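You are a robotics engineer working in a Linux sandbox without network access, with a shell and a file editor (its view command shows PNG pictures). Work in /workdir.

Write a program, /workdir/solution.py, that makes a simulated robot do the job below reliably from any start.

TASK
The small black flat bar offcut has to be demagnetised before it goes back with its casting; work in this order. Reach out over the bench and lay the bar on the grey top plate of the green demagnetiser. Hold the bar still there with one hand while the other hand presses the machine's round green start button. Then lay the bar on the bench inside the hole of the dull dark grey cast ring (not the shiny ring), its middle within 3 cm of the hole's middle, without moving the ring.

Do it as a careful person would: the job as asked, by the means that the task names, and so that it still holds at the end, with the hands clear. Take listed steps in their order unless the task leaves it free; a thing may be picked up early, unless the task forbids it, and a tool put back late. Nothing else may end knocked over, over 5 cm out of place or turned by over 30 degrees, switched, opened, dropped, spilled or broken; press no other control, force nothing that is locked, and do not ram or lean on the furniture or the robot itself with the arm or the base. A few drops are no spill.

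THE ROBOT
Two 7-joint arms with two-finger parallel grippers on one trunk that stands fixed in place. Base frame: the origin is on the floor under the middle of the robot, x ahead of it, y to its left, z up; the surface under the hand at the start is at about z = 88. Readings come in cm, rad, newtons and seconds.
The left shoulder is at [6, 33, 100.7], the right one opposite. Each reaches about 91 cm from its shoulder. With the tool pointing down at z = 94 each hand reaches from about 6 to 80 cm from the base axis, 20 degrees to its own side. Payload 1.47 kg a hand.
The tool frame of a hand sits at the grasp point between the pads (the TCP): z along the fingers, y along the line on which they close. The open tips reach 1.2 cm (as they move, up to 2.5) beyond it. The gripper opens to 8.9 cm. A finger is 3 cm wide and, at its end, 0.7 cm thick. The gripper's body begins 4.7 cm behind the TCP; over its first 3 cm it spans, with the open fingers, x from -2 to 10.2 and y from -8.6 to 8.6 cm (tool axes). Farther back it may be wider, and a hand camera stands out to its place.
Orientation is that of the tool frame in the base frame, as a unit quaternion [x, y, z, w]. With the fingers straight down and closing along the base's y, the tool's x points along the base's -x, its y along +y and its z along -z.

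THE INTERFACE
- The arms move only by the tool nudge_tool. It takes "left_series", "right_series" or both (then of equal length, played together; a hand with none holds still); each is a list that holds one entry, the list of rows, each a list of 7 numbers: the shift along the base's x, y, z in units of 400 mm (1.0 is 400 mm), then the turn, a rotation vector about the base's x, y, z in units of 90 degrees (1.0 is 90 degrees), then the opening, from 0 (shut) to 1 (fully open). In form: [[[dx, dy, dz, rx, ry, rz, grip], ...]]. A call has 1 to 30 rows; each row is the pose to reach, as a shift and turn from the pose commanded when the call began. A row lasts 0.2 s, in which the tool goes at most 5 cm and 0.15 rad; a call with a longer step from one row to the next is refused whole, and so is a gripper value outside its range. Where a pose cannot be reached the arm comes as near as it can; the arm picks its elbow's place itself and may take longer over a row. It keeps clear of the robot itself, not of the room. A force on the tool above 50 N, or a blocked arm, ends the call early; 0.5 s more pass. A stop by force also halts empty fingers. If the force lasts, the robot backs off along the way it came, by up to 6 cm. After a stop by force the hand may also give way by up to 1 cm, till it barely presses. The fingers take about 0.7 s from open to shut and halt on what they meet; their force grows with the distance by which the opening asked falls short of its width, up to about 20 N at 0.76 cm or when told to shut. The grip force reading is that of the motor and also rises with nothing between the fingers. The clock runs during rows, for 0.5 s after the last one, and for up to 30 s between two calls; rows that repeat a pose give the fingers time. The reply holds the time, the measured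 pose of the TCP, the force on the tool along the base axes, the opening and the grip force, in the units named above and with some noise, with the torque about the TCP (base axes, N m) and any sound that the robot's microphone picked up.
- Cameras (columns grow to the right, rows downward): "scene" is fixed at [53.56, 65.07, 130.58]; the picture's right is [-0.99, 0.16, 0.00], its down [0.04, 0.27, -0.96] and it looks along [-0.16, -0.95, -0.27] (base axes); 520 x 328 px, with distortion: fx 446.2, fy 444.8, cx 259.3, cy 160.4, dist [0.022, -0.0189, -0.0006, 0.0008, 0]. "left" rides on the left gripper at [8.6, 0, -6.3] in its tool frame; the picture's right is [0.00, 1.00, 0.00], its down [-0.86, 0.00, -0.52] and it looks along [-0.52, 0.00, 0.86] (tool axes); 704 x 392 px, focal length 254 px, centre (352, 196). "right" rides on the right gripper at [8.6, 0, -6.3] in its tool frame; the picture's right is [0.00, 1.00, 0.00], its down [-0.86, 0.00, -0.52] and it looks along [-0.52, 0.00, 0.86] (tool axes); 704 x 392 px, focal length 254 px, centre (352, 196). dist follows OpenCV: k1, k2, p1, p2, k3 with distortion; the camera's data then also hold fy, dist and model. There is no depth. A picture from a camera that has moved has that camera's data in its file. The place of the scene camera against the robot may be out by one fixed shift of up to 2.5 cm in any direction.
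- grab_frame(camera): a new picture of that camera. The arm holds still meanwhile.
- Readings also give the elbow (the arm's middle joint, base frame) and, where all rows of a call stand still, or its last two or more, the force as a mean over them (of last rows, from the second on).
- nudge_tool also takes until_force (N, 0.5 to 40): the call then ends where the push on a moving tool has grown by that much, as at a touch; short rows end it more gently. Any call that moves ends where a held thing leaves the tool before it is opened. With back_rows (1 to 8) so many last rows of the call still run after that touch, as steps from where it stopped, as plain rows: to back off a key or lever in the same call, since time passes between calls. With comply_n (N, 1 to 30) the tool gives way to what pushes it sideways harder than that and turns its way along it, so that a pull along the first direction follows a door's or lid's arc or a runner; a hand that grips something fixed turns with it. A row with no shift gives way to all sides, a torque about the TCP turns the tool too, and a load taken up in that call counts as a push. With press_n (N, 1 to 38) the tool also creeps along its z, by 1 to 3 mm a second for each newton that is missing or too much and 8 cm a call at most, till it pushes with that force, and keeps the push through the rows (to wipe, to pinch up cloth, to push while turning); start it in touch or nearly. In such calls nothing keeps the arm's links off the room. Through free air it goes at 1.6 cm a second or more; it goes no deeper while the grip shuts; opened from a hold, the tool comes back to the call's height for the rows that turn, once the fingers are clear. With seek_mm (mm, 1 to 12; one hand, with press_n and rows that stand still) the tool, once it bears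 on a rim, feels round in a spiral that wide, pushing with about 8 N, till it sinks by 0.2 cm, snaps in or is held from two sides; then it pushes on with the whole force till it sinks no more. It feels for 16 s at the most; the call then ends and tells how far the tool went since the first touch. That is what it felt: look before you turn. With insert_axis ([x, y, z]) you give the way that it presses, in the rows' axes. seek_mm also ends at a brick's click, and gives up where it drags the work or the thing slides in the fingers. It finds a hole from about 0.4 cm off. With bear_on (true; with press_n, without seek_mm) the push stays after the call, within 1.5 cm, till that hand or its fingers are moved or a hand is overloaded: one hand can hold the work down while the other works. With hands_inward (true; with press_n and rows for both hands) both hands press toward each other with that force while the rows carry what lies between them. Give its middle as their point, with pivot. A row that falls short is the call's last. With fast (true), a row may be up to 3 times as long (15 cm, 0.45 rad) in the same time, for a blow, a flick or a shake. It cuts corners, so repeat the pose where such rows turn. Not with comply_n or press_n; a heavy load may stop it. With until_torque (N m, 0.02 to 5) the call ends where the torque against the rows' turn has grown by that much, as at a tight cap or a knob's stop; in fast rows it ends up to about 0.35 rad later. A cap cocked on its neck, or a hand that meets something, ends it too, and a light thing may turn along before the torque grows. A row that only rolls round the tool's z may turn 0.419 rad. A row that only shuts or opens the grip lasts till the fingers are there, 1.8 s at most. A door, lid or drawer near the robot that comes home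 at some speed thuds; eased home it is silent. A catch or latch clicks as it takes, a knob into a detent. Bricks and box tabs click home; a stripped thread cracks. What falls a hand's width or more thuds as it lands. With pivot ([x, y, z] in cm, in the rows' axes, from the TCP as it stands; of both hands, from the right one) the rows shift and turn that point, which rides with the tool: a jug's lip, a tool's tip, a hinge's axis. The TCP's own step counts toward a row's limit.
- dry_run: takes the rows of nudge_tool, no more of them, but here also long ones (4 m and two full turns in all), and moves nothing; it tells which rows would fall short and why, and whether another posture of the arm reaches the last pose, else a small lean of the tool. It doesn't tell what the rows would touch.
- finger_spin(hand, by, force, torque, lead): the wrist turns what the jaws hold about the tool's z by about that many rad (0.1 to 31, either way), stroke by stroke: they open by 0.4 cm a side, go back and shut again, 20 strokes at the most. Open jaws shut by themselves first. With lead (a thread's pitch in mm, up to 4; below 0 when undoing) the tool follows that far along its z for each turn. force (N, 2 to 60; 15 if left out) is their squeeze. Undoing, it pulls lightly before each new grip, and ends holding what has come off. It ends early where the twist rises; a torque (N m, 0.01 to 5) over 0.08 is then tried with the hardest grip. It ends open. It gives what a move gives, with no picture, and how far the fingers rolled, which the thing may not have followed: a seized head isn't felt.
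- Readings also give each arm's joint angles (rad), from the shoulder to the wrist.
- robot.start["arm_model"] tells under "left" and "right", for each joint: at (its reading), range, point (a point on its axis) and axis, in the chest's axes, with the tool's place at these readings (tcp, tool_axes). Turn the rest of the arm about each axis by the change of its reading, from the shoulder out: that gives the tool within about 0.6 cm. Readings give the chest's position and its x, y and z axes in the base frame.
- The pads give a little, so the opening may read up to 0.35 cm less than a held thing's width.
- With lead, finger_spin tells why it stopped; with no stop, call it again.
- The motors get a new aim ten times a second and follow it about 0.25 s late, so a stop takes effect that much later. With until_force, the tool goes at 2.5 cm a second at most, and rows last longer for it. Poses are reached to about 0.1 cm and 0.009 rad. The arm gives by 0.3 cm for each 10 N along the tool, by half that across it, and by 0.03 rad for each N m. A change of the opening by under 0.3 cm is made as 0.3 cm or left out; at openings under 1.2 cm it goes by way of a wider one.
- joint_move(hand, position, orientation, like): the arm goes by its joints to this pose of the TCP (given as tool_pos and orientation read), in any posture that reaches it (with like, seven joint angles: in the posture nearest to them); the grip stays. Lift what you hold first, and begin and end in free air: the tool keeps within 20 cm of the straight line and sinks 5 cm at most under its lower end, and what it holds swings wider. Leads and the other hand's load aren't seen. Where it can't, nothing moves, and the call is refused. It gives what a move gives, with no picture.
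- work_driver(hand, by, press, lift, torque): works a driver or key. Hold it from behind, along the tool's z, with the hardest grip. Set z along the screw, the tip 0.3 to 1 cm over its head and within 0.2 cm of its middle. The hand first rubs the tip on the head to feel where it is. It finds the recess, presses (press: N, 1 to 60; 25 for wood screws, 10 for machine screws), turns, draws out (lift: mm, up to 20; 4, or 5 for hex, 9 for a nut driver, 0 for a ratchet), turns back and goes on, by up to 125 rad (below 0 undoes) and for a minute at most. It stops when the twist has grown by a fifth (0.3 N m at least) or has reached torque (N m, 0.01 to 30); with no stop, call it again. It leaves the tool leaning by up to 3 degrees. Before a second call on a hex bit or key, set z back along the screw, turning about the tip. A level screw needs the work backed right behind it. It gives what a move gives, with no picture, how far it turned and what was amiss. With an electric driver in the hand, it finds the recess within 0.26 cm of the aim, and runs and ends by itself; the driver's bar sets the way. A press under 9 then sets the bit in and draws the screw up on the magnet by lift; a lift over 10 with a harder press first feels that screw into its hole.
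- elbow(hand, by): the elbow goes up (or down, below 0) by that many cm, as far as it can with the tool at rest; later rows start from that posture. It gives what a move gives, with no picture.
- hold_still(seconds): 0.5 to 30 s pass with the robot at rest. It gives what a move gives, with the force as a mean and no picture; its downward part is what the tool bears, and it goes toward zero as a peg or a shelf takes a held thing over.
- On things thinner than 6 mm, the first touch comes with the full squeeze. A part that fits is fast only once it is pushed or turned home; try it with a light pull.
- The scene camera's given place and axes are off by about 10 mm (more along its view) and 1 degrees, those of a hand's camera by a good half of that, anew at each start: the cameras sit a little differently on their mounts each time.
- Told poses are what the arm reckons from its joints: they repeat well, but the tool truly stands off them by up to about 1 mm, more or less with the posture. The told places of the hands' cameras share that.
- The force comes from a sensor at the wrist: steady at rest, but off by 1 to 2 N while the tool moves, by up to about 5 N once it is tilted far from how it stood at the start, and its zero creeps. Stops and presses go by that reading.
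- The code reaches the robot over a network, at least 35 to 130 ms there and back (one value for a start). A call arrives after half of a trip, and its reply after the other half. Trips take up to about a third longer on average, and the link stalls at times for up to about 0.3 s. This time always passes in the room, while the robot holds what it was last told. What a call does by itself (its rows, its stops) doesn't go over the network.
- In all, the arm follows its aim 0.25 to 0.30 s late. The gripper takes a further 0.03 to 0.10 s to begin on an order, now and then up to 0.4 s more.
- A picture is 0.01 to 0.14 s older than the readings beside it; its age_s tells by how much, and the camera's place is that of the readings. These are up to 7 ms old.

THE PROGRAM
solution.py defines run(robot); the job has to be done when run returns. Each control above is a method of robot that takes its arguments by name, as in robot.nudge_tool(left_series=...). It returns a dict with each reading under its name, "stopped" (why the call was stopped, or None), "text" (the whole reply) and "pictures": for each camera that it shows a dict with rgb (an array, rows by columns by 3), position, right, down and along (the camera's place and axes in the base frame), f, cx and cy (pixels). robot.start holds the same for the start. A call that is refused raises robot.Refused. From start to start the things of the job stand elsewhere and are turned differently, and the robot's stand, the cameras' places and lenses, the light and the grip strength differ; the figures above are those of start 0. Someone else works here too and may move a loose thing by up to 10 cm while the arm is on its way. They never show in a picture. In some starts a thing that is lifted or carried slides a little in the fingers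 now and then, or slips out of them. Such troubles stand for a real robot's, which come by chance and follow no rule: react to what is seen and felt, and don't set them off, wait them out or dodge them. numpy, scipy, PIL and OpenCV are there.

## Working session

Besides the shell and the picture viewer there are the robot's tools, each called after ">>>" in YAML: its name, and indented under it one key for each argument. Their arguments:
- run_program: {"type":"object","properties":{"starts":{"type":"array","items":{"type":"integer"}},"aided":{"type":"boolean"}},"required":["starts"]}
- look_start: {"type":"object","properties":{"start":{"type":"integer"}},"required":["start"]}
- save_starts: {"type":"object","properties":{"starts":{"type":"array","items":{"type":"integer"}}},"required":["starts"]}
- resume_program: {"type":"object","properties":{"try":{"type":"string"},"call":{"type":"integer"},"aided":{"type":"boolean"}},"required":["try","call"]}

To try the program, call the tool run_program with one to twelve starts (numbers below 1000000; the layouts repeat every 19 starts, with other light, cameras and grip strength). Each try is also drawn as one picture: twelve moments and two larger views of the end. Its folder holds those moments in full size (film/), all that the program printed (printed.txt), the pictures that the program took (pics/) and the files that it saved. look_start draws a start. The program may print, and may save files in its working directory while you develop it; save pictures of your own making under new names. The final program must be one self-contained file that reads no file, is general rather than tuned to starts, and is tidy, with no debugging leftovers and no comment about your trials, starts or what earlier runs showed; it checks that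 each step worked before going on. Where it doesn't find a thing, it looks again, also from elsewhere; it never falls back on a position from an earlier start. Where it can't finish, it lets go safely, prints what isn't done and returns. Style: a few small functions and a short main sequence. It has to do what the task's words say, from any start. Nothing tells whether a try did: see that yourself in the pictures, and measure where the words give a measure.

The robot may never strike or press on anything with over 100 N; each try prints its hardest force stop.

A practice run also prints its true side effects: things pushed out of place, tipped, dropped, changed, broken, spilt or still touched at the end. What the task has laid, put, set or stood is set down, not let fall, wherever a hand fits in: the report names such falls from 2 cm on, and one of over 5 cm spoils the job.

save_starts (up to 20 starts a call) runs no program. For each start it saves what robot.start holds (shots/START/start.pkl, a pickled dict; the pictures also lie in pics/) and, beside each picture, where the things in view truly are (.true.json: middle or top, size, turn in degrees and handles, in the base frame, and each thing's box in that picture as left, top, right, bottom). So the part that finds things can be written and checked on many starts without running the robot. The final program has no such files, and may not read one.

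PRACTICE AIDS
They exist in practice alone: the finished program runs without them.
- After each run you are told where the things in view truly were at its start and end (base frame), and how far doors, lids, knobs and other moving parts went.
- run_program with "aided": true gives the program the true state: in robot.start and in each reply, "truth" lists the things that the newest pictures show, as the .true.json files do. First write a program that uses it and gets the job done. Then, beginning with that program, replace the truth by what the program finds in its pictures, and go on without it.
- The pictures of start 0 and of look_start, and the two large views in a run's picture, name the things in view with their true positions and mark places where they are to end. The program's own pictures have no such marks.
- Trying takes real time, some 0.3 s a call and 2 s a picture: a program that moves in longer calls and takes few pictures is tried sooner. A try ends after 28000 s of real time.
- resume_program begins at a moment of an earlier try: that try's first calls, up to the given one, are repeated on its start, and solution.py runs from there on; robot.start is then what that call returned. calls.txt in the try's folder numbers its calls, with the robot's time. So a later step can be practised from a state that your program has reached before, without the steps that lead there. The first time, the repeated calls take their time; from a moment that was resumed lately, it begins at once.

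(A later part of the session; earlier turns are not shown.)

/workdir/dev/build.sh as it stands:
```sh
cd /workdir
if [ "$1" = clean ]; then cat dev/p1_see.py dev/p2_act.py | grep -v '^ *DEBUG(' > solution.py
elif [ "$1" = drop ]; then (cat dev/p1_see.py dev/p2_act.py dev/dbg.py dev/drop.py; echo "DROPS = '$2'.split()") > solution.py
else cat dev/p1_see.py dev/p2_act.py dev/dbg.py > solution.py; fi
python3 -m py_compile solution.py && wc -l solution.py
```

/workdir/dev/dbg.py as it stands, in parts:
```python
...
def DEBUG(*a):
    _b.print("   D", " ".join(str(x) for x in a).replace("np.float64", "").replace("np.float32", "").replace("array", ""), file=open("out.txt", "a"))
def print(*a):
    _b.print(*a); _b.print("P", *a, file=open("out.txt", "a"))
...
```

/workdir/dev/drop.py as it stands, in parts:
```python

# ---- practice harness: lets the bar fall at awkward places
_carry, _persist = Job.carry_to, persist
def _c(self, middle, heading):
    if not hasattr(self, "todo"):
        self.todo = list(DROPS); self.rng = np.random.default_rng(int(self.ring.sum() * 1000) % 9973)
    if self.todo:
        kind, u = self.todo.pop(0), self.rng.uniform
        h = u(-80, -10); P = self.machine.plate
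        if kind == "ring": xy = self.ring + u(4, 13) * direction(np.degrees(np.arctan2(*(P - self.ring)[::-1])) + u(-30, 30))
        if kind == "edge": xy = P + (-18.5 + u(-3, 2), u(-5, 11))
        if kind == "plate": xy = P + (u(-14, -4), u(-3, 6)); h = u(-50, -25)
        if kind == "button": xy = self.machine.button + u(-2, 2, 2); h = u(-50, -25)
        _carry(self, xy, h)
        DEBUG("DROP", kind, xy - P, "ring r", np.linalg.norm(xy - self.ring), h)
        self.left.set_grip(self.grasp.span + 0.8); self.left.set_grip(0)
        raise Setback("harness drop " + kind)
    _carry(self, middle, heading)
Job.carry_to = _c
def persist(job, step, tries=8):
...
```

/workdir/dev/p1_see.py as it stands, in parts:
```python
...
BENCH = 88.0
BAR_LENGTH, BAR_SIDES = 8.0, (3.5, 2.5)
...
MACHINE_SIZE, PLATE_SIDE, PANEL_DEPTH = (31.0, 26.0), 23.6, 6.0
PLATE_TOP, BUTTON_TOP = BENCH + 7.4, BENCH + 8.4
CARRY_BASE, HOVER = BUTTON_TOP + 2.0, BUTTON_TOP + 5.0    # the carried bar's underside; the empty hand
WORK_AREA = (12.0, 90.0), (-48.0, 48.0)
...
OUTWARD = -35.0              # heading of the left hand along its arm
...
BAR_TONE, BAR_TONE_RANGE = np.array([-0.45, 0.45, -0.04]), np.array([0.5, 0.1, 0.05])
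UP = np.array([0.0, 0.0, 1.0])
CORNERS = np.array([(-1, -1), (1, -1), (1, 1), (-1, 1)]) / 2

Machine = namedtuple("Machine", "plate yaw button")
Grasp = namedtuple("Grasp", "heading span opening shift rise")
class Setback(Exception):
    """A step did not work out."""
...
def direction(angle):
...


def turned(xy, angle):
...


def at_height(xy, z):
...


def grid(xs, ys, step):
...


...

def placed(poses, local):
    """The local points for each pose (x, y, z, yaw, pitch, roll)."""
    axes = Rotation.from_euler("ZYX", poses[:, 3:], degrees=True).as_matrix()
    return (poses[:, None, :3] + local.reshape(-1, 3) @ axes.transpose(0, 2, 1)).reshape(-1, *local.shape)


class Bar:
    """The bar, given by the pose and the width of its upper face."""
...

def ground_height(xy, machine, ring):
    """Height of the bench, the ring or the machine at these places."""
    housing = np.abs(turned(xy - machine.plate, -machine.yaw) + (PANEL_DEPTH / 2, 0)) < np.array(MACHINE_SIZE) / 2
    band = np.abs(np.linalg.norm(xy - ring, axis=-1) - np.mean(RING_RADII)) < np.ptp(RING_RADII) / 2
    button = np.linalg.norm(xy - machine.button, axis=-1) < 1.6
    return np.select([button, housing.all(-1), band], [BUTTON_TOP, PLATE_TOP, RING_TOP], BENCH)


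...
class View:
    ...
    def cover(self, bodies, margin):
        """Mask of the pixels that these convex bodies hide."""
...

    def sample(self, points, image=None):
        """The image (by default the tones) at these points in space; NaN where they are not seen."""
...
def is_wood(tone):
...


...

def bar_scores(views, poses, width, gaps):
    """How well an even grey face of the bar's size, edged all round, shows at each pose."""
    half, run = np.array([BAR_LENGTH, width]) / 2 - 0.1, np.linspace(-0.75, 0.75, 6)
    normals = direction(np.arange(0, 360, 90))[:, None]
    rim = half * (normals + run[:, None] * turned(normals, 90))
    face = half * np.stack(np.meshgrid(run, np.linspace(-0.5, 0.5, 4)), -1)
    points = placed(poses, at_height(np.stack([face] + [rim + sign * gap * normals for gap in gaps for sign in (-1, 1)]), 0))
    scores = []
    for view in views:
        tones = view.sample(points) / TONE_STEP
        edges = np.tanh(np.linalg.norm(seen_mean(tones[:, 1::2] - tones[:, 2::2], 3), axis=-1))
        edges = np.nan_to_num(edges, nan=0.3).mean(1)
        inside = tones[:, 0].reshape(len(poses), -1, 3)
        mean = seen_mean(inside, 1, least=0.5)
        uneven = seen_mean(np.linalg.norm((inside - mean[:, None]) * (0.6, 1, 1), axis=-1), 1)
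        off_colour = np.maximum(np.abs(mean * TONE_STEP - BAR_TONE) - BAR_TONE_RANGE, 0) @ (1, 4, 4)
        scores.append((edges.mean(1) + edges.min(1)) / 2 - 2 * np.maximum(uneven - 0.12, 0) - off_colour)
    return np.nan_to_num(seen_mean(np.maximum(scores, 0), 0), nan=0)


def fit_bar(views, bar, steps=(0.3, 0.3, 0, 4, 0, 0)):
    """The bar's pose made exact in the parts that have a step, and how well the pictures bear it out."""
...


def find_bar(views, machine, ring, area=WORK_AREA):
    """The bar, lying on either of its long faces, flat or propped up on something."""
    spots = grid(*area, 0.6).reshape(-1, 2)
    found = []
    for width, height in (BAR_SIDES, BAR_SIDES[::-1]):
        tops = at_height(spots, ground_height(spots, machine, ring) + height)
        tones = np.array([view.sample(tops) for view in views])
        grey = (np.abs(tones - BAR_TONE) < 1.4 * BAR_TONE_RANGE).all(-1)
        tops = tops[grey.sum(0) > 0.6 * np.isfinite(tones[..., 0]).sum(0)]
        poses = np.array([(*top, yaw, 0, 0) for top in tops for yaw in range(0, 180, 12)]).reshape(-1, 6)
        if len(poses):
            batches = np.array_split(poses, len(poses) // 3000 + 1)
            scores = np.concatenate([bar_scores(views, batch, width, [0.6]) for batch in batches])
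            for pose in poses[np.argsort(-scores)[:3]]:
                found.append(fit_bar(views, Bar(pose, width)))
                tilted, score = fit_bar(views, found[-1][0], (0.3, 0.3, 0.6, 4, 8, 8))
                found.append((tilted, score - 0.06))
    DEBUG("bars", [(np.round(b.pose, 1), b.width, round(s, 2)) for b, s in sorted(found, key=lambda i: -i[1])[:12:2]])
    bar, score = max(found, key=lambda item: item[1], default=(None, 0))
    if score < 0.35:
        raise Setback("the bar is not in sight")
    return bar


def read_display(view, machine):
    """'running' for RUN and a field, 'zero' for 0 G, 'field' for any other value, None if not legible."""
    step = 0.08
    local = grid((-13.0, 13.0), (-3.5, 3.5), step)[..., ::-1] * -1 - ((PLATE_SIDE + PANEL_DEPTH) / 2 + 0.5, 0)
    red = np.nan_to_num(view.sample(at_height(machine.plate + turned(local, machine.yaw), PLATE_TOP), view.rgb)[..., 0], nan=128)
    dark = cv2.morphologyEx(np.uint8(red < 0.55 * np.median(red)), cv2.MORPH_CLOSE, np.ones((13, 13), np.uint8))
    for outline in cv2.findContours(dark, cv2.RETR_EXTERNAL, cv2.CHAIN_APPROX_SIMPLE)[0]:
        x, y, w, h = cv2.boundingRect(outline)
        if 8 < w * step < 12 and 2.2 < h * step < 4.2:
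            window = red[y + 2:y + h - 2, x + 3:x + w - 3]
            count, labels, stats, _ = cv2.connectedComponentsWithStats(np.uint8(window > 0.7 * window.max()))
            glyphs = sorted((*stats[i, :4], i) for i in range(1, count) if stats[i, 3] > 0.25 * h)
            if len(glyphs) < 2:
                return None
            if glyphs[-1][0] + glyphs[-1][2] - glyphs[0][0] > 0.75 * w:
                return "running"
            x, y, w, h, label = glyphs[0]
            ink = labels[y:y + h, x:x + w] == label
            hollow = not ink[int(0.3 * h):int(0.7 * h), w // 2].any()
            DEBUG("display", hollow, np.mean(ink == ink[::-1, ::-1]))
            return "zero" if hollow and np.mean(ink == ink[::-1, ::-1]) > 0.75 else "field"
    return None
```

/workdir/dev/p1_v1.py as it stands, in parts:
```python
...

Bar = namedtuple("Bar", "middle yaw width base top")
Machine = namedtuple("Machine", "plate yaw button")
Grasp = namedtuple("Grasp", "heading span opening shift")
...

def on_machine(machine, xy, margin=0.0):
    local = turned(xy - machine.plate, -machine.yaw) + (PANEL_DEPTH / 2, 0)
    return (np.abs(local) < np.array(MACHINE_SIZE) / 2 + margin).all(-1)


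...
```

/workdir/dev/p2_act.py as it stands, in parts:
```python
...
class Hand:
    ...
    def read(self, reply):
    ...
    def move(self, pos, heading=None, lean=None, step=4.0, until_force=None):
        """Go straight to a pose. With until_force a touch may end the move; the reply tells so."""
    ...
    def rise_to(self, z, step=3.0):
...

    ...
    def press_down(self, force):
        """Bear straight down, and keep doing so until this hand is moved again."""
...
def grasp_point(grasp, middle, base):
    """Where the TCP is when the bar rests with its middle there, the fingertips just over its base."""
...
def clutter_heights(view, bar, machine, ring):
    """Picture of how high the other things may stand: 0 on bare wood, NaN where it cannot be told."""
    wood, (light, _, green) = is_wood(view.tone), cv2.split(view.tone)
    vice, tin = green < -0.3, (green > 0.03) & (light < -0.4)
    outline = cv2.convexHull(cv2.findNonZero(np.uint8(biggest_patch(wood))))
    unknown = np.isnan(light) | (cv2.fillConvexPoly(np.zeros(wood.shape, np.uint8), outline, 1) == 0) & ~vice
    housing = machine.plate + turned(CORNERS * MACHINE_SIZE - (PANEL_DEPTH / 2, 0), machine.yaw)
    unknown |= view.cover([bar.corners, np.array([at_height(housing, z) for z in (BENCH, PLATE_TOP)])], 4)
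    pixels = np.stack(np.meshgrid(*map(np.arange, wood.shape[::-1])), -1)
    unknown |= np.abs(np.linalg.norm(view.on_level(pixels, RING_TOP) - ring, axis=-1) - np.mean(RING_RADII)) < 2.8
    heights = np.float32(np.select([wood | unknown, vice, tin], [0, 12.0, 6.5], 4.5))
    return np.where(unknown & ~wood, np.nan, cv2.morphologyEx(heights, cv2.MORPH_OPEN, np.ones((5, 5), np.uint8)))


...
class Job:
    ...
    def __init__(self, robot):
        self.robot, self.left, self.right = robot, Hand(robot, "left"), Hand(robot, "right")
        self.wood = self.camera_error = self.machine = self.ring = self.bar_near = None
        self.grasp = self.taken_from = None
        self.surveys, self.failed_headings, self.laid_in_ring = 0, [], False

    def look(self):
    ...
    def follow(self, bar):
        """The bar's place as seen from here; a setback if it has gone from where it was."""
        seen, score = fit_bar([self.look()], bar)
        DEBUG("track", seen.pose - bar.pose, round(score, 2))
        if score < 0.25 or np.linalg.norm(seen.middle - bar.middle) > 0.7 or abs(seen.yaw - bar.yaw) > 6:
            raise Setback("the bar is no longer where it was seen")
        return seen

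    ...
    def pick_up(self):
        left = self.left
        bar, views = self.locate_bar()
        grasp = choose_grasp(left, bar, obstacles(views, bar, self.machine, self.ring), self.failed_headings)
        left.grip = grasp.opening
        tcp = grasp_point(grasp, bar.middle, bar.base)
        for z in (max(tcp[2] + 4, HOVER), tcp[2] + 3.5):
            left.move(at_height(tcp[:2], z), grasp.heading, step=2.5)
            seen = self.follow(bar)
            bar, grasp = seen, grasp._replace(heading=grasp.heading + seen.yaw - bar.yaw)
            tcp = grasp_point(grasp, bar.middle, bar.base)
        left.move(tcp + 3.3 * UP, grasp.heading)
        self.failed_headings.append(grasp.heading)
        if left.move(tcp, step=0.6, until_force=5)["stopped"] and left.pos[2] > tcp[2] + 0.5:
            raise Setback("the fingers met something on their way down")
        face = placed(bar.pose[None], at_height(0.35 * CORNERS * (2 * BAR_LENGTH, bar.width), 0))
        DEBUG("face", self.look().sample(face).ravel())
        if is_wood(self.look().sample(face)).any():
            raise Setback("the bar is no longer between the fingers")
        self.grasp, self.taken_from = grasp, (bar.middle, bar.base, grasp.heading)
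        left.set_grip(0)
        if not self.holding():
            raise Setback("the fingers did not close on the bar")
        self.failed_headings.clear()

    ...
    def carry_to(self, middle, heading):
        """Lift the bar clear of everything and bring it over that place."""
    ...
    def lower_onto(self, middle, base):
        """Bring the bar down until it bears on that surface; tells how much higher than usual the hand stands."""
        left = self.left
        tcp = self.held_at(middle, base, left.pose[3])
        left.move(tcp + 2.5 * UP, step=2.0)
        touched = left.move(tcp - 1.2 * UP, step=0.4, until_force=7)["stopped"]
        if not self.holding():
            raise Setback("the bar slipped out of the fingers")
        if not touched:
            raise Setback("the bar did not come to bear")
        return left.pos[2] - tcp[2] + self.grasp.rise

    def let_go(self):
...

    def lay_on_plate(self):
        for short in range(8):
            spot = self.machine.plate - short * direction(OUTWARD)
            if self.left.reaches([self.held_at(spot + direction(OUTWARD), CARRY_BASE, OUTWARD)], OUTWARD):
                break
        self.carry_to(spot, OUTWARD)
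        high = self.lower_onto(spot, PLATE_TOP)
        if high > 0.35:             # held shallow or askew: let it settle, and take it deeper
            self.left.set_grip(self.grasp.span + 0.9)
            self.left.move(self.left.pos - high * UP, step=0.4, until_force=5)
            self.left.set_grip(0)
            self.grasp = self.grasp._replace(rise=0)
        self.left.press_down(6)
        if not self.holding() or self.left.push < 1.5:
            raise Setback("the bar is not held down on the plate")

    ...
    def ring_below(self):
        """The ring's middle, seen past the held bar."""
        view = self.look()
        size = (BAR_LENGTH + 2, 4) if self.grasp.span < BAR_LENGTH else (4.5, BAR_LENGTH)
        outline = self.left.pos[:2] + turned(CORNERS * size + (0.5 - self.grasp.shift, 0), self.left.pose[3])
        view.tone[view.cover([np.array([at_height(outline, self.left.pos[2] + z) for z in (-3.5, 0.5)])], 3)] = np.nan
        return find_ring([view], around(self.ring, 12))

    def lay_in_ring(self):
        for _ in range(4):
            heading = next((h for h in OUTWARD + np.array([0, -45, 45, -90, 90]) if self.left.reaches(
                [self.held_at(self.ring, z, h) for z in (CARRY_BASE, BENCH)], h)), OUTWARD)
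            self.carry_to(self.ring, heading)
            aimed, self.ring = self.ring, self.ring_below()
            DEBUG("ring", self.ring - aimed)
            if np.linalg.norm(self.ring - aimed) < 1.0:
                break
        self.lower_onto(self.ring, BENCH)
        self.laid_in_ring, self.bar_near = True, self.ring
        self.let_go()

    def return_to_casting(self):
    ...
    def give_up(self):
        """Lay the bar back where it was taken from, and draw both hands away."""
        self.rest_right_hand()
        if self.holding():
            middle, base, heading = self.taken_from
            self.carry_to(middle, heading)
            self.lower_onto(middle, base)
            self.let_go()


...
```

```bash
cd /workdir; cat > dev/brief.py <<'E'
import sys,re
for d in sys.argv[1:]:
    print(d); L=open(d+'/out.txt').read().split('\n'); pic=''
    for l in L:
        l=re.sub(r'\s+',' ',l).replace('[ ','[').replace('. ,',',').replace('. ]',']')
        if 'D pic' in l: pic=l[7:]
        elif 'D bars' in l: print('  ',pic,'->',re.sub(r'[()]','',l[8:]).split('], [')[0][:120].split(', [')[0])
        elif 'D grasps' in l: print('      g',re.sub(r'[()]','',l[10:]).split(', [')[1][:45] if len(l)>14 else None)
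        elif 'DROP' in l or l.startswith('P '): print(l[:90])
E
python3 dev/brief.py runs/008_start{16,1,3}
```

```text
runs/008_start16
   3 left ([21.2, 13.6, 89.2], 90.0, 0) -> [[21.3, 13.7, 90.5, 90, 0, 0], 3.5, 0.66
   5 left ([21.2, 13.6, 89.2], 90.0, 0) -> [[21.2, 13.7, 90.5, 89.8, 0, 0], 3.5, 0.69
      g -90.2, 3.5, 6.1, 0, 0], inf, 0.99
 D DROP ring [-10.61 23.83] ring r 8.23165815902008 -40.599478969022016
P Setback: harness drop ring.
   11 left ([54.4, 16.1, 90.8], 145.0, 0) -> [[54.3, 16.1, 92.1, 145.4, 0, 0], 3.5, 0.53
      g -34.6, 3.5, 6.1, 0, 0], 4.9, 1.1
 D DROP edge [-16.84 0.8 ] ring r 29.045086157174108 -59.45347743034071
P Setback: harness drop edge.
   17 left ([37.0, -11.0, 89.2], 66.0, 180) -> [[37, -10.9, 90.5, 65, 0, 0], 3.5, 0.72
   19 left ([37.0, -11.0, 89.2], 66.0, 180) -> [[37.1, -10.9, 90.5, 65.4, 0, 0], 3.5, 0.7
      g -114.6, 3.5, 6.1, 0, 0], 1.7, 1.05
P Setback: the left hand did not get there (stopped in row 6 (left hand): the held thing l
   25 left ([43.7, -9.0, 89.2], 88.0, 180) -> [[43.7, -8.9, 90.5, 87.6, 0, 0], 3.5, 0.67
      g -2.4, 8, 8.9, 0, 0], 1.2, 0.63
 D DROP ring [-10.66 18.46] ring r 12.666571126013746 -42.52471908569042
P Setback: harness drop ring.
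   31 left ([60.4, 11.1, 89.7], 7.0, 90) -> [[60.4, 11.1, 91.5, 6.8, 0, 0], 2.5, 0.72
   33 left ([60.4, 11.1, 89.7], 7.0, 90) -> [[60.5, 11.2, 90.6, 7.1, -0.1, -3.6], 2.5, 0.63
      g -82.9, 8, 8.9, 0, 0.7], 0.4, -0.73
P Setback: the bar did not come to bear.
P Setback: the bar did not come to bear.
P Setback: the bar did not come to bear.
P Setback: the bar did not come to bear.
P Setback: the bar did not come to bear.
P Setback: the bar did not come to bear.
   45 left ([49.1, 22.7, 89.7], 55.0, 90) -> [[49.1, 22.8, 91.5, 54.2, 0, 0], 2.5, 0.64
P The bar lies 0.4 cm from the middle of the ring.
P Done.
runs/008_start1
   3 left ([27.2, -5.3, 89.2], 90.0, 0) -> [[27.3, -5.3, 90.5, 89.8, 0, 0], 3.5, 0.63
   5 left ([27.2, -5.3, 89.2], 90.0, 0) -> [[27.2, -5.4, 90.5, 89.8, 0, 0], 3.5, 0.67
      g -90.2, 3.5, 6.1, 0, 0], 7.4, 0.99
 D DROP ring [-31.77 27.38] ring r 9.641086892495057 -40.39699836002225
P Setback: harness drop ring.
   11 left ([33.2, 15.5, 90.8], 134.0, 0) -> [[33.4, 15.4, 92.1, 134.2, 0, 0], 3.5, 0.5
      g -45.8, 3.5, 6.1, 0, 0], 11.8, 1.07
 D DROP edge [-21. 2.41] ring r 33.415926852803494 -19.150928153798098
P Setback: harness drop edge.
   17 left ([38.1, -14.3, 89.2], 20.0, 180) -> [[38.2, -14.4, 90.5, 20.3, 0, 0], 3.5, 0.67
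   19 left ([38.1, -14.3, 89.2], 20.0, 180) -> [[38.2, -14.4, 90.5, 20.5, 0, 0], 3.5, 0.66
      g 20.5, 3.5, 6.1, 0, 0], 3.0, 0.96
 D DROP plate [-4.49 1.43] ring r 45.956256771325684 -41.49205978961531
P Setback: harness drop plate.
   25 left ([61.1, -9.9, 96.6], -44.0, 180) -> [[61.2, -9.9, 97.9, 136.7, 0, 0], 3.5, 0.6
      g -43.3, 3.5, 6.1, 0, 0], 9.2, 1.08
P Setback: the left hand did not get there (stopped in row 1 (left hand): the held thing l
   31 left ([61.1, -9.9, 96.6], -42.0, 180) -> [[61.2, -9.8, 97.9, 138.2, 0, 0], 3.5, 0.57
      g -41.8, 3.5, 6.1, 0, 0], 9.1, 1.08
   40 left None -> [[23.5, 17.2, 90.5, 144.7, 0, 0], 3.5, 0.64
P The bar lies 0.2 cm from the middle of the ring.
P Done.
runs/008_start3
   3 left ([24.6, 15.7, 89.2], 90.0, 0) -> [[24.7, 15.6, 90.5, 90.2, 0, 0], 3.5, 0.58
   5 left ([24.6, 15.7, 89.2], 90.0, 0) -> [[24.6, 15.7, 90.5, 89.9, 0, 0], 3.5, 0.67
      g -90.1, 3.5, 6.1, 0, 0], inf, 0.99
 D DROP ring [-9.22 21.77] ring r 5.835297397236617 -28.152963892111842
P Setback: harness drop ring.
   11 left ([55.6, 16.0, 90.3], 157.0, 16) -> [[55.4, 16.2, 90.5, 156.8, 0, 0], 3.5, 0.53
      g -23.2, 3.5, 6.1, 0, 1.4], 0.5, -1.12
P Setback: the bar is no longer where it was seen.
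   15 left ([54.9, 22.7, 89.2], 156.0, 0) -> [[54.8, 22.6, 90.5, 155.6, 0, 0], 3.5, 0.63
   17 left ([54.9, 22.7, 89.2], 156.0, 0) -> [[54.9, 22.7, 90.5, 155.4, 0, 0], 3.5, 0.58
      g -24.6, 3.5, 4.8, 1, 0], 1.1, 0.58
 D DROP edge [-19.59 2.92] ring r 26.212374594770367 -23.602418289376345
P Setback: harness drop edge.
   23 left ([39.3, 2.6, 89.2], -63.0, 180) -> [[39.3, 2.6, 90.5, 117.6, 0, 0], 3.5, 0.64
   25 left ([39.3, 2.6, 89.2], -63.0, 180) -> [[39.3, 2.6, 90.5, 117.3, 0, 0], 3.5, 0.63
      g -62.7, 3.5, 6.1, 0, 0], 1.3, 1.03
 D DROP plate [-5.09 3.41] ring r 24.658241666473558 -31.54875652303444
P Setback: harness drop plate.
   31 left ([59.8, -3.5, 96.6], -32.0, 180) -> [[60, -3.4, 97.9, 147.8, 0, 0], 3.5, 0.58
      g -32.2, 3.5, 6.1, 0, 0], 9.0, 1.09
 D DROP ring [-10.72 21.57] ring r 5.914046835981289 -19.812614058737758
P Setback: harness drop ring.
   37 left ([55.4, 19.7, 89.7], -10.0, 90) -> [[55.3, 19.7, 91.5, 169.3, 0, 0], 2.5, 0.63
   39 left ([55.4, 19.7, 89.7], -10.0, 90) -> [[55.4, 19.7, 91.5, 169.6, 0, 0], 2.5, 0.62
      g -10.4, 2.5, 5.1, 0, 0], 2.1, 1.04
P Setback: the bar is not held down on the plate.
P Setback: the bar is not held down on the plate.
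   48 left ([54.7, 20.8, 89.7], -35.0, 90) -> [[54.7, 20.7, 91.5, 145, 0, 0], 2.5, 0.6
P The bar lies 0.1 cm from the middle of the ring.
P Done.
```

```bash
cd /workdir; grep -n -B4 -m2 "did not come to bear" runs/008_start16/out.txt | cut -c1-170; echo; grep -B7 -m1 "not held down" runs/008_start3/out.txt | cut -c1-170;echo; grep -h "press_n" runs/00[78]*/out.txt | sed 's/.*bear_on.\]//' | cut -c1-90
```

```text
143-127.9 l 6 [] [ 60.47  11.68 101.39 -82.63  19.66] w 7.99 F [0.4, 0.0, -4.9] gf 27.8   q [ 2.5 -0.5 -2.   1.6 -0.2  1.1 -1. ]
144-130.1 l 7 [] [ 64.    -6.38 101.37 -35.13  20.21] w 7.99 F [-0.1, 0.2, -5.4] gf 27.4   q [ 3.1 -0.8 -2.   1.3 -0.9  1.2  0.4]
145-130.8 l 1 [] [ 64.05  -6.24 100.91 -35.13  20.21] w 7.99 F [0.2, 0.0, -4.8] gf 28.0   q [ 3.1 -0.8 -2.   1.3 -0.9  1.1  0.4]
146-133.4 l 10 ['until_force'] [ 64.06  -6.39  97.51 -35.19  20.55] w 7.99 F [0.6, 0.3, -0.2] gf 28.0   q [ 3.  -0.8 -2.   1.3 -0.9  1.1  0.4]
147:P Setback: the bar did not come to bear.
--
149-136.5 l 2 [] [ 64.04  -6.34 101.06 -35.2   20.03] w 7.99 F [-0.1, -0.1, -5.1] gf 27.6   q [ 3.1 -0.8 -2.   1.3 -0.9  1.2  0.4]
150-137.3 l 1 [] [ 64.03  -6.34 101.46 -35.22  20.06] w 7.99 F [-0.4, -0.5, -5.2] gf 28.0   q [ 3.1 -0.8 -2.   1.2 -0.9  1.2  0.4]
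151-138.1 l 1 [] [ 64.09  -6.34 100.9  -35.22  20.06] w 7.99 F [-0.2, -0.1, -4.8] gf 27.9   q [ 3.1 -0.8 -2.   1.3 -0.9  1.2  0.4]
152-140.7 l 10 ['until_force'] [ 63.98  -6.36  97.51 -35.2   20.33] w 7.99 F [0.5, -0.7, 0.2] gf 28.4   q [ 3.  -0.9 -2.   1.3 -0.9  1.1  0.4]
153:P Setback: the bar did not come to bear.

   D pic 43 left ([55.4, 19.7, 89.7], -10.0, 90)
152.2 l 3 [] [ 55.02  19.78  91.26 -10.64  19.69] w 2.48 F [0.0, 0.7, 0.3] gf 27.7   q [ 1.9 -0.2 -1.6  2.3 -0.5  0.5  0.4]
154.3 l 6 [] [ 54.99  19.78 101.53 -10.68  19.64] w 2.48 F [0.4, -0.4, -4.9] gf 28.4   q [ 1.5 -0.4 -1.1  2.1 -0.5  0.9  0.5]
157.1 l 10 [] [ 64.53  -6.62 101.55 -35.19  19.78] w 2.48 F [-0.1, -0.8, -5.1] gf 27.7   q [ 3.1 -0.9 -1.9  1.2 -1.   1.2  0.4]
158.0 l 1 [] [ 64.68  -6.57 101.16 -35.08  19.89] w 2.48 F [0.3, -0.5, -5.1] gf 27.3   q [ 3.1 -0.9 -1.9  1.2 -1.   1.2  0.4]
160.6 l 10 ['until_force'] [ 64.57  -6.63  98.66 -35.15  19.78] w 2.48 F [0.2, -0.4, -1.9] gf 27.6 stopped in row 10 (left hand): the force on the tool changed by as much
162.9 l 8 ['press_n', 'insert_axis', 'bear_on'] [ 64.54  -6.61  98.66 -35.    19.87] w 2.48 F [-0.6, 0.5, 1.2] gf 27.5   q [ 3.  -0.9 -1.9  1.3 -1.   1.2  0.4]
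P Setback: the bar is not held down on the plate.

 [ 68.47  -6.05  97.64 -35.02  20.22] w 8.01 F [1.8, -0.7, 2.1] gf 27.4   q [ 0.4  0.7  0.
 [ 29.3    0.07  90.31 -34.77  20.21] w 8.01 F [-0.5, 0.2, -3.1] gf 28.2   q [ 0.5 -0.4  0
 [ 64.62  -6.55  98.54 -34.79  20.55] w 3.47 F [1.1, -0.4, 2.0] gf 27.8   q [ 1.   0.7 -0.
 [ 44.11  22.58  91.1  -34.91  20.33] w 3.47 F [-0.7, 0.4, -1.6] gf 27.6   q [ 1.  -0.5 -0
 [ 64.76 -11.92  97.78 -35.14  19.89] w 7.99 F [0.9, 1.1, 1.9] gf 25.5   q [ 0.3  0.8  0.5
 [ 28.62  -6.76  90.42 -35.13  20.1 ] w 7.99 F [-0.1, 0.7, -2.8] gf 26.2   q [ 0.2 -0.2  0
 [ 64.78 -11.47  98.56 -34.97  20.25] w 3.5 F [-2.0, 1.3, 3.0] gf 27.7   q [ 0.8  0.7 -0.2
 [ 49.15  16.71  91.15 -34.92  20.36] w 3.5 F [-0.4, 0.6, -3.3] gf 27.5   q [ 0.7 -0.2 -0.
 [ 64.56  -6.61  98.56 -34.83  20.09] w 3.48 F [1.5, -0.6, 1.9] gf 20.6   q [-1.9 -0.8  2.
 [ 33.19   5.62  91.08 -34.95  20.33] w 3.48 F [-0.1, 0.1, -1.5] gf 20.8   q [-0.2 -0.7  1
 [ 64.91  -6.86  98.05 -34.97  20.25] w 7.99 F [0.6, -0.9, 2.3] gf 22.2   q [ 0.3  0.6  0.
 [ 25.01  -0.42  91.   -34.96  20.11] w 7.99 F [-0.2, -0.5, -3.3] gf 23.0   q [ 0.5 -0.5  
 [ 64.36  -6.69  98.59 -35.11  20.38] w 3.47 F [-0.6, 0.3, 2.1] gf 28.0   q [ 0.4  0.6  0.
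 [ 37.29  19.14  91.14 -34.73  20.34] w 3.47 F [0.5, -0.4, -2.9] gf 27.5   q [ 0.3 -0.6  0
 [ 64.57 -11.68  98.54 -34.99  20.4 ] w 3.48 F [1.3, -0.2, 1.9] gf 28.1   q [ 0.5  0.7  0.
 [ 23.36  17.4   91.96 -35.    19.82] w 3.48 F [0.0, 0.0, -3.4] gf 27.8   q [ 1.5 -1.6 -0.
 [ 64.01  -6.26  97.49 -35.08  20.45] w 7.99 F [2.4, 0.4, 2.5] gf 28.3   q [ 3.  -0.9 -2. 
 [ 48.7   22.98  90.47 -35.26  19.97] w 7.99 F [-0.5, 0.0, -1.1] gf 27.7   q [ 1.6 -0.8 -1
 [ 64.54  -6.61  98.66 -35.    19.87] w 2.48 F [-0.6, 0.5, 1.2] gf 27.5   q [ 3.  -0.9 -1.
 [ 64.57  -6.57  98.62 -35.06  20.48] w 2.48 F [-1.0, 0.8, 0.3] gf 28.6   q [ 3.  -0.9 -1.
 [ 64.59  -6.59  98.61 -34.82  20.62] w 2.48 F [-0.7, 0.8, 2.5] gf 28.1   q [ 3.  -0.9 -1.
 [ 54.33  21.03  91.23 -34.87  20.51] w 2.48 F [0.1, 0.0, -3.0] gf 28.1   q [ 1.8 -0.9 -1.
```

```bash
cd /workdir; grep -A14 "pic 11 " runs/008_start3/out.txt | cut -c1-330 | head -12; echo; grep -B4 -A1 "held thing left" runs/008_start1/out.txt | cut -c1-150 | head -7; python3 - <<'E'
import pickle,cv2,numpy as np
ims=[]
for d,ids in (('runs/008_start3',(10,11,12,13)),('runs/008_start16',(32,33))):
    L=pickle.load(open(d+'/log.pkl','rb'))
    for i in ids: ims.append(L[i]['pictures']['left']['rgb'][30:330,150:560])
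cv2.imwrite('v/a.png',np.vstack([np.hstack(ims[:3]),np.hstack(ims[3:])])[...,::-1])
E
```

```text
   D pic 11 left ([55.6, 16.0, 90.3], 157.0, 16)
   D bars [(([ 55.4,  16.2,  90.5, 156.8,   0. ,   0. ]), 3.5, (0.53)), (([ 55.4,  16.2,  90.5, 157. ,   0. ,   0. ]), 3.5, (0.52)), (([ 55.4,  16.2,  90.9, 156.9,  11. ,   8.9]), 3.5, (0.5)), (([ 55.4,  16.2,  91.5, 167. ,   0. ,   0. ]), 2.5, (0.33)), (([ 55.5,  16.2,  91.5, 150.2,   0. ,   0. ]), 2.5, (0.31)), (([ 55.4,  16.2
   D grasps [((-0.93), ([-23.2,   3.5,   6.1,   0. ,   1.4]), (0.5)), ((-1.12), ([-23.2,   3.5,   6.1,  -1. ,   1.4]), (0.5)), ((-1.12), ([-23.2,   3.5,   6.1,   1. ,   1.4]), (0.5)), ((-1.29), ([-23.2,   3.5,   6.1,  -1.8,   1.4]), (0.5))]
51.5 l 6 [] [ 55.01  16.36 101.38 -23.33  19.78] w 6.11 F [0.2, -0.1, 0.2] gf 0.1   q [ 1.7 -0.4 -1.3  2.1 -0.5  0.9  0.3]
   D pic 12 left ([55.6, 16.0, 90.3], 157.0, 16)
   D track [-0.11  0.03  0.    0.36  0.    0.  ] 0.57
52.9 l 3 [] [ 54.88  16.41  96.1  -22.87  19.67] w 6.11 F [0.4, -0.2, 0.2] gf 0.1   q [ 1.8 -0.4 -1.4  2.2 -0.5  0.7  0.3]
   D pic 13 left ([54.9, 22.7, 89.2], 156.0, 0)
   D track [0. 0. 0. 0. 0. 0.] 0.0
P Setback: the bar is no longer where it was seen.
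55.2 l 2 [] [ 54.88  16.45 101.38 -22.8   20.04] w 6.11 F [0.1, -0.1, 0.1] gf 0.1   q [ 1.7 -0.4 -1.2  2.1 -0.5  0.8  0.3]
56.1 r 1 [] [ 20.   -52.02 120.01 179.66  -0.11] w 0.0 F [0.0, 0.0, -0.2] gf 20.4   q [ 1.1 -1.3 -0.4  1.8 -0.7  2.5 -2.7]

   D face [-0.43  0.42 -0.04 -1.03  0.43 -0.04 -1.03  0.44 -0.04 -0.41  0.42 -0.04]
   D pic 29 left ([61.1, -9.9, 96.6], -44.0, 180)
104.8 l 3 [] [ 60.88  -9.7   98.53 -41.99  20.16] w 3.48 F [-1.0, 0.7, -0.5] gf 27.8   q [ 0.5  0.5  0.2  1.4 -0.1  0.9 -0. ]
106.0 l 2 [] [ 60.83  -9.7  101.44 -42.01  20.09] w 2.74 F [0.1, 0.3, -1.3] gf 1.7   q [ 0.5  0.5  0.2  1.3 -0.1  1.  -0. ]
106.5 l 13 [] [ 60.73  -9.68 101.57 -42.01  20.09] w 0.0 F [0.1, 0.4, -0.5] gf 23.0 stopped in row 1 (left hand): the held thing left the tool; the co
P Setback: the left hand did not get there (stopped in row 1 (left hand): the held thing left the tool; the commanded pose is now the measured one).
109.0 l 3 [] [ 60.74  -9.68 101.57 -42.01  20.09] w 1.48 F [-0.1, 0.1, -0.4] gf 0.1   q [ 0.5  0.5  0.2  1.3 -0.1  1.  -0. ]
```

View /workdir/v/a.png

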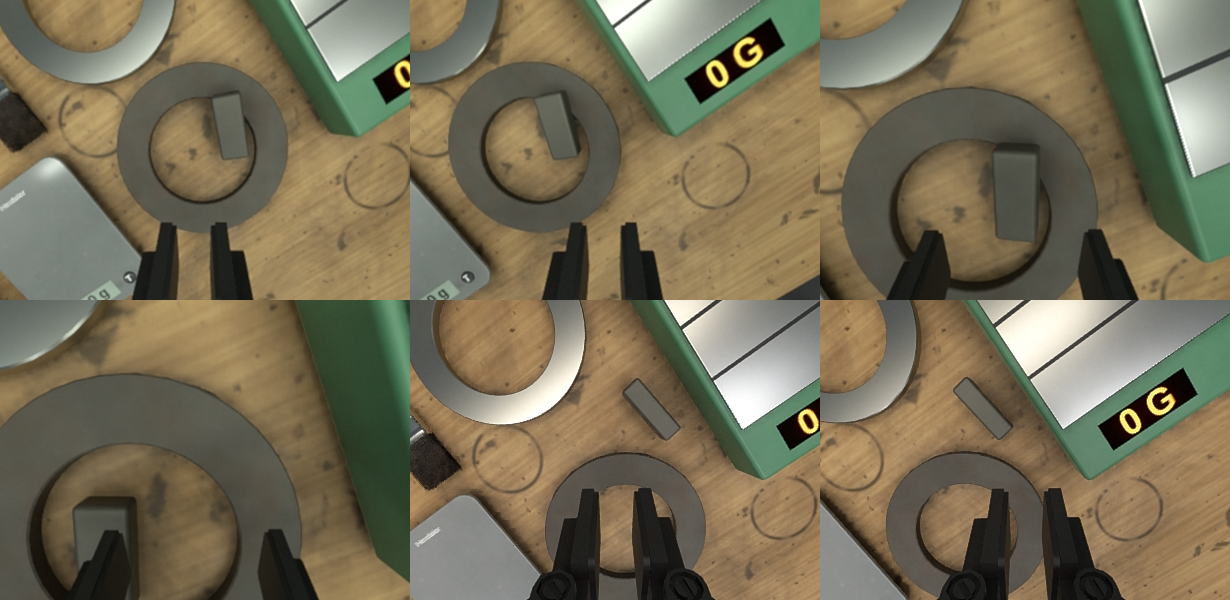

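```bash
cd /workdir; python3 - <<'E'
s=open('dev/p1_see.py').read()
s=s.replace('''Machine = namedtuple(''','''Bar = namedtuple("Bar", "middle yaw width base top")
Machine = namedtuple(''',1)
a=s.index('def placed'); b=s.index('def ground_height')
s=s[:a]+s[b:]
old=open('dev/p1_v1.py').read()
a=s.index('def bar_scores'); b=s.index('def read_display')
s=s[:a]+old[old.index('def bar_scores'):old.index('def on_machine')]+'''def find_bar(views, machine, ring, area=WORK_AREA):
    """The bar, lying on a wide or a narrow face, on the bench, the ring or the machine."""
    spots = grid(*area, 0.6).reshape(-1, 2)
    found = []
    for width, height in (BAR_SIDES, BAR_SIDES[::-1]):
        tops = at_height(spots, ground_height(spots, machine, ring) + height)
        tones = np.array([view.sample(tops) for view in views])
        grey = (np.abs(tones - BAR_TONE) < 1.4 * BAR_TONE_RANGE).all(-1)
        tops = tops[grey.sum(0) > 0.6 * np.isfinite(tones[..., 0]).sum(0)]
        poses = np.array([(*top, yaw) for top in tops for yaw in range(0, 180, 12)]).reshape(-1, 4)
        if len(poses):
            batches = np.array_split(poses, len(poses) // 3000 + 1)
            scores = np.concatenate([bar_scores(views, batch, width, [0.6]) for batch in batches])
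            for *middle, top, yaw in poses[np.argsort(-scores)[:4]]:
                found.append(fit_bar(views, Bar(middle, yaw, width, top - height, top)))
    DEBUG("bars", [(np.round([*b.middle, b.base, b.yaw], 1), b.width, round(s, 2)) for b, s in sorted(found, key=lambda i: -i[1])[::2]])
    bar, score = max(found, key=lambda item: item[1], default=(None, 0))
    if score < 0.35:
        raise Setback("the bar is not in sight")
    return bar


'''+s[b:]
s=s.replace('''def ground_height(''','''def box(middle, size, yaw, levels):
    return np.array([at_height(middle + turned(CORNERS * size, yaw), z) for z in levels])


def ground_height(''')
open('dev/p1_see.py','w').write(s)

s=open('dev/p2_act.py').read()
def rep(a,b):
    global s
    assert s.count(a)==1,a
    s=s.replace(a,b)
rep('''    housing = machine.plate + turned(CORNERS * MACHINE_SIZE - (PANEL_DEPTH / 2, 0), machine.yaw)
    unknown |= view.cover([bar.corners, np.array([at_height(housing, z) for z in (BENCH, PLATE_TOP)])], 4)
''','''    housing = box(machine.plate - direction(machine.yaw) * PANEL_DEPTH / 2, MACHINE_SIZE, machine.yaw, (BENCH, PLATE_TOP))
    unknown |= view.cover([housing, box(bar.middle, (BAR_LENGTH, bar.width), bar.yaw, (bar.base, bar.top))], 4)
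''')
rep('''DEBUG("track", seen.pose - bar.pose, round(score, 2))''','''DEBUG("track", seen.middle - bar.middle, round(seen.yaw - bar.yaw, 1), round(score, 2))''')
rep('''        face = placed(bar.pose[None], at_height(0.35 * CORNERS * (2 * BAR_LENGTH, bar.width), 0))
        DEBUG("face", self.look().sample(face).ravel())
        if is_wood(self.look().sample(face)).any():
''','''        if is_wood(self.look().sample(box(bar.middle, (0.7 * BAR_LENGTH, 0.3 * bar.width), bar.yaw, [bar.top]))).any():
''')
rep('''self.grasp, self.taken_from = grasp, (bar.middle, bar.base, grasp.heading)''','''self.bar, self.grasp = bar, grasp''')
rep('''self.grasp = self.taken_from = None''','''self.bar = self.grasp = None''')
rep('''            middle, base, heading = self.taken_from
            self.carry_to(middle, heading)
            self.lower_onto(middle, base)
''','''            self.carry_to(self.bar.middle, self.grasp.heading)
            self.lower_onto(self.bar.middle, self.bar.base)
''')
rep('''        left.move(tcp + 2.5 * UP, step=2.0)
        touched = left.move(tcp - 1.2 * UP, step=0.4, until_force=7)["stopped"]''','''        left.move(tcp + 2.8 * UP, step=2.0)
        touched = left.move(tcp - 2.2 * UP, step=0.4, until_force=7)["stopped"]''')
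rep('''self.left.push < 1.5''','''self.left.push < -2''')
rep('''self.left.press_down(6)''','''self.left.press_down(7)''')
rep('''    def lay_on_plate(self):
        for short in range(8):
''','''    def on_edge(self):
        return self.bar.width < max(BAR_SIDES) and self.tippings < 2

    def tip_over(self, middle, base):
        """Let go of the bar that stands on a narrow face, and push it over onto a wide one."""
        left, heading = self.left, self.left.pose[3]
        across = direction(heading + (180 if self.grasp.span == BAR_LENGTH else 90))
        beside = grasp_point(Grasp(heading, span=0, opening=0, shift=0, rise=1.6), middle - 3.9 * across, base)
        self.tippings += 1
        self.let_go()
        left.rise_to(beside[2] + 3)
        left.grip = 0
        left.move(beside + 3 * UP)
        left.move(beside, step=1.0, until_force=5)
        left.move(beside + at_height(5.3 * across, 1.8), step=0.4, until_force=15)
        raise Setback("the bar stood on its narrow face and had to be tipped over")

    def lay_on_plate(self):
        for short in range(10):
''')
rep('''spot + direction(OUTWARD), CARRY_BASE''','''spot + (1 + 4 * self.on_edge()) * direction(OUTWARD), CARRY_BASE''')
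rep('''        if high > 0.35:  ''','''        if self.on_edge():
            self.tip_over(spot, PLATE_TOP)
        if high > 0.35:  ''')
rep('''        self.lower_onto(self.ring, BENCH)
''','''        self.lower_onto(self.ring, BENCH)
        if self.on_edge():
            self.tip_over(self.ring, BENCH)
''')
rep('''self.surveys, self.failed_headings, self.laid_in_ring = 0, [], False''','''self.surveys, self.tippings, self.failed_headings, self.laid_in_ring = 0, 0, [], False''')
rep('''        outline = self.left.pos[:2] + turned(CORNERS * size + (0.5 - self.grasp.shift, 0), self.left.pose[3])
        view.tone[view.cover([np.array([at_height(outline, self.left.pos[2] + z) for z in (-3.5, 0.5)])], 3)] = np.nan
''','''        middle = self.left.pos[:2] + (0.5 - self.grasp.shift) * direction(self.left.pose[3])
        view.tone[view.cover([box(middle, size, self.left.pose[3], self.left.pos[2] + np.array([-3.5, 0.5]))], 3)] = np.nan
''')
open('dev/p2_act.py','w').write(s)
E
sh dev/build.sh; grep -n "DROP ring" -A3 runs/008_start3/out.txt | tail -4 | cut -c1-80; grep -n "DROP ring" -A3 runs/008_start16/out.txt | tail -4 | cut -c1-80; awk '$2>=129 && $2<=136' runs/008_start3/calls.txt | tr '\n' ';'; echo; awk '$2>=104 && $2<=112' runs/008_start16/calls.txt | tr '\n' ';'
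```

```text
761 solution.py
136:   D DROP ring [-10.72  21.57] ring r 5.914046835981289 -19.812614058737758
137-129.7 l 3 [] [ 53.78  14.79 101.6  -19.67  20.24] w 4.28 F [0.3, -0.5, 0.1] 
138-131.3 l 3 [] [ 53.78  14.79 101.6  -19.67  20.24] w 0.0 F [0.3, -0.5, 0.2] g
139-P Setback: harness drop ring.
113:   D DROP ring [-10.66  18.46] ring r 12.666571126013746 -42.52471908569042
114-104.8 l 3 [] [ 54.16  11.6  100.7  -42.85  19.87] w 8.75 F [-0.2, -0.5, 0.4]
115-106.6 l 3 [] [ 54.16  11.61 100.7  -42.85  19.87] w 0.0 F [-0.3, -0.3, 0.3] 
116-P Setback: harness drop ring.
128 129.7 s nudge_tool;129 131.3 s nudge_tool;130 132.4 s hold_still;131 133.9 s nudge_tool;132 134.8 s nudge_tool;133 134.9 s dry_run;
105 104.8 s nudge_tool;106 106.6 s nudge_tool;107 107.7 s hold_still;108 109.1 s nudge_tool;109 109.8 s nudge_tool;110 110.6 s nudge_tool;111 110.7 s dry_run;
```

>>> resume_program:
  try: "runs/008_start3"
  call: 132
  aided: true

```text
start 3: the program ran to its end; ended at 286 s after 119 calls; force stops 0; side effects: none; picture: runs/009_start3/film.png
truly, at the start (base frame, cm): flat bar offcut middle [24.6, 15.7, 89.2], turned 90.0 degrees; demagnetiser plate top [65.5, -7.0, 95.4], turned 90.0 degrees; demagnetiser start button middle [50.0, -16.0, 95.8], slid to -0.0 (shut 0.0, open 0.5); checking bench top top [55.0, 30.0, 88.0], turned 90.0 degrees; cast ring blank middle [54.8, 20.7, 88.8], turned 90.0 degrees; parts scale tare button middle [46.4, 39.0, 89.9], slid to -0.0 (shut 0.0, open 0.2); spare chuck jaw middle [30.0, -16.0, 90.0], turned 90.0 degrees; stub tin middle [46.5, -30.0, 91.0], turned 90.0 degrees; bar stub middle [46.5, -28.0, 89.2], turned 90.0 degrees; bar stub middle [44.8, -31.0, 89.2], turned 90.0 degrees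; parts scale middle [55.0, 44.5, 88.9], turned -90.0 degrees; bar stub middle [48.2, -31.0, 89.2], turned 90.0 degrees; demagnetiser middle [62.5, -7.0, 91.7], turned 90.0 degrees
truly, at the end (base frame, cm): flat bar offcut middle [54.8, 20.6, 89.7], turned -35.0 degrees; demagnetiser plate top [65.5, -7.0, 95.4], turned 90.0 degrees; demagnetiser start button middle [50.0, -16.0, 95.8], slid to -0.0 (shut 0.0, open 0.5); checking bench top top [55.0, 30.0, 88.0], turned 90.0 degrees; bench vice jaw middle [22.0, -48.0, 95.0], slid to -0.0 (shut 0.0, open 8.0); cast ring blank middle [54.8, 20.7, 88.8], turned 90.0 degrees; bench vice screw bar middle [14.5, -48.0, 92.6], turned to -0.0 degrees (shut 0.0, open 200.0); parts scale tare button middle [46.4, 39.0, 89.9], slid to -0.0 (shut 0.0, open 0.2); parts scale middle [55.0, 44.5, 88.9], turned -90.0 degrees; demagnetiser middle [62.5, -7.0, 91.7], turned 90.0 degrees; turned ring middle [78.5, 21.0, 88.7], turned 90.0 degrees; oil brush middle [79.5, 38.0, 88.8], turned -180.0 degrees
truly, parts that move: demagnetiser start button slides from 0 (shut) to 5 (open) mm: -0 at the start, -0 to 3.8 on the way, -0 at the end; parts scale tare button slides from 0 (shut) to 2 (open) mm: -0 at the start, -0 to -0 on the way, -0 at the end; bench vice jaw slides from 0 (shut) to 80 (open) mm: -0 at the start, -0 to -0 on the way, -0 at the end; bench vice screw bar turns from 0 (shut) to 200 (open) degrees: -0 at the start, -0 to -0 on the way, -0 at the end; gauge plunger slides from 0 (shut) to 28 (open) mm: -0 at the start, -0 to -0 on the way, -0 at the end; gauge lifting lever turns from 0 (shut) to 45 (open) degrees: -0 at the start, -0 to -0 on the way, -0 at the end
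Setback: the left hand did not get there (out of reach).
Setback: the bar stood on its narrow face and had to be tipped over.
The bar lies 0.1 cm from the middle of the ring.
Done.
```

>>> resume_program:
  try: "runs/008_start16"
  call: 109
  aided: true

```text
start 16: the program ran to its end; ended at 272 s after 143 calls; force stops 0; side effects: none; picture: runs/010_start16/film.png
truly, at the start (base frame, cm): flat bar offcut middle [21.2, 13.6, 89.2], turned 90.0 degrees; demagnetiser plate top [65.5, -7.0, 95.4], turned 90.0 degrees; demagnetiser start button middle [50.0, -16.0, 95.8], slid to -0.0 (shut 0.0, open 0.5); checking bench top top [55.0, 30.0, 88.0], turned 90.0 degrees; cast ring blank middle [48.7, 22.9, 88.8], turned 90.0 degrees; spare chuck jaw middle [30.0, -16.0, 90.0], turned 90.0 degrees; parts scale tare button middle [46.4, 39.0, 89.9], slid to -0.0 (shut 0.0, open 0.2); stub tin middle [46.5, -30.0, 91.0], turned 90.0 degrees; bar stub middle [46.5, -28.0, 89.2], turned 90.0 degrees; bar stub middle [44.8, -31.0, 89.2], turned 90.0 degrees; bar stub middle [48.2, -31.0, 89.2], turned 90.0 degrees; demagnetiser middle [62.5, -7.0, 91.7], turned 90.0 degrees; parts scale middle [55.0, 44.5, 88.9], turned -90.0 degrees
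truly, at the end (base frame, cm): flat bar offcut middle [48.6, 23.1, 89.7], turned 145.0 degrees; demagnetiser plate top [65.5, -7.0, 95.4], turned 90.0 degrees; demagnetiser start button middle [50.0, -16.0, 95.8], slid to -0.0 (shut 0.0, open 0.5); checking bench top top [55.0, 30.0, 88.0], turned 90.0 degrees; bench vice jaw middle [22.0, -48.0, 95.0], slid to -0.0 (shut 0.0, open 8.0); cast ring blank middle [48.7, 22.9, 88.8], turned 90.0 degrees; bench vice screw bar middle [14.5, -48.0, 92.6], turned to -0.0 degrees (shut 0.0, open 200.0); parts scale tare button middle [46.4, 39.0, 89.9], slid to -0.0 (shut 0.0, open 0.2); parts scale middle [55.0, 44.5, 88.9], turned -90.0 degrees; demagnetiser middle [62.5, -7.0, 91.7], turned 90.0 degrees; turned ring middle [78.5, 21.0, 88.7], turned 90.0 degrees
truly, parts that move: demagnetiser start button slides from 0 (shut) to 5 (open) mm: -0 at the start, -0 to 3.8 on the way, -0 at the end; parts scale tare button slides from 0 (shut) to 2 (open) mm: -0 at the start, -0 to -0 on the way, -0 at the end; bench vice jaw slides from 0 (shut) to 80 (open) mm: -0 at the start, -0 to -0 on the way, -0 at the end; gauge plunger slides from 0 (shut) to 28 (open) mm: -0 at the start, -0 to -0 on the way, -0 at the end; bench vice screw bar turns from 0 (shut) to 200 (open) degrees: -0 at the start, -0 to -0 on the way, -0 at the end; gauge lifting lever turns from 0 (shut) to 45 (open) degrees: -0 at the start, -0 to -0 on the way, -0 at the end
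Setback: the bar stood on its narrow face and had to be tipped over.
Setback: the left hand did not get there (out of reach).
Setback: the bar stood on its narrow face and had to be tipped over.
The bar lies 0.1 cm from the middle of the ring.
Done.
```

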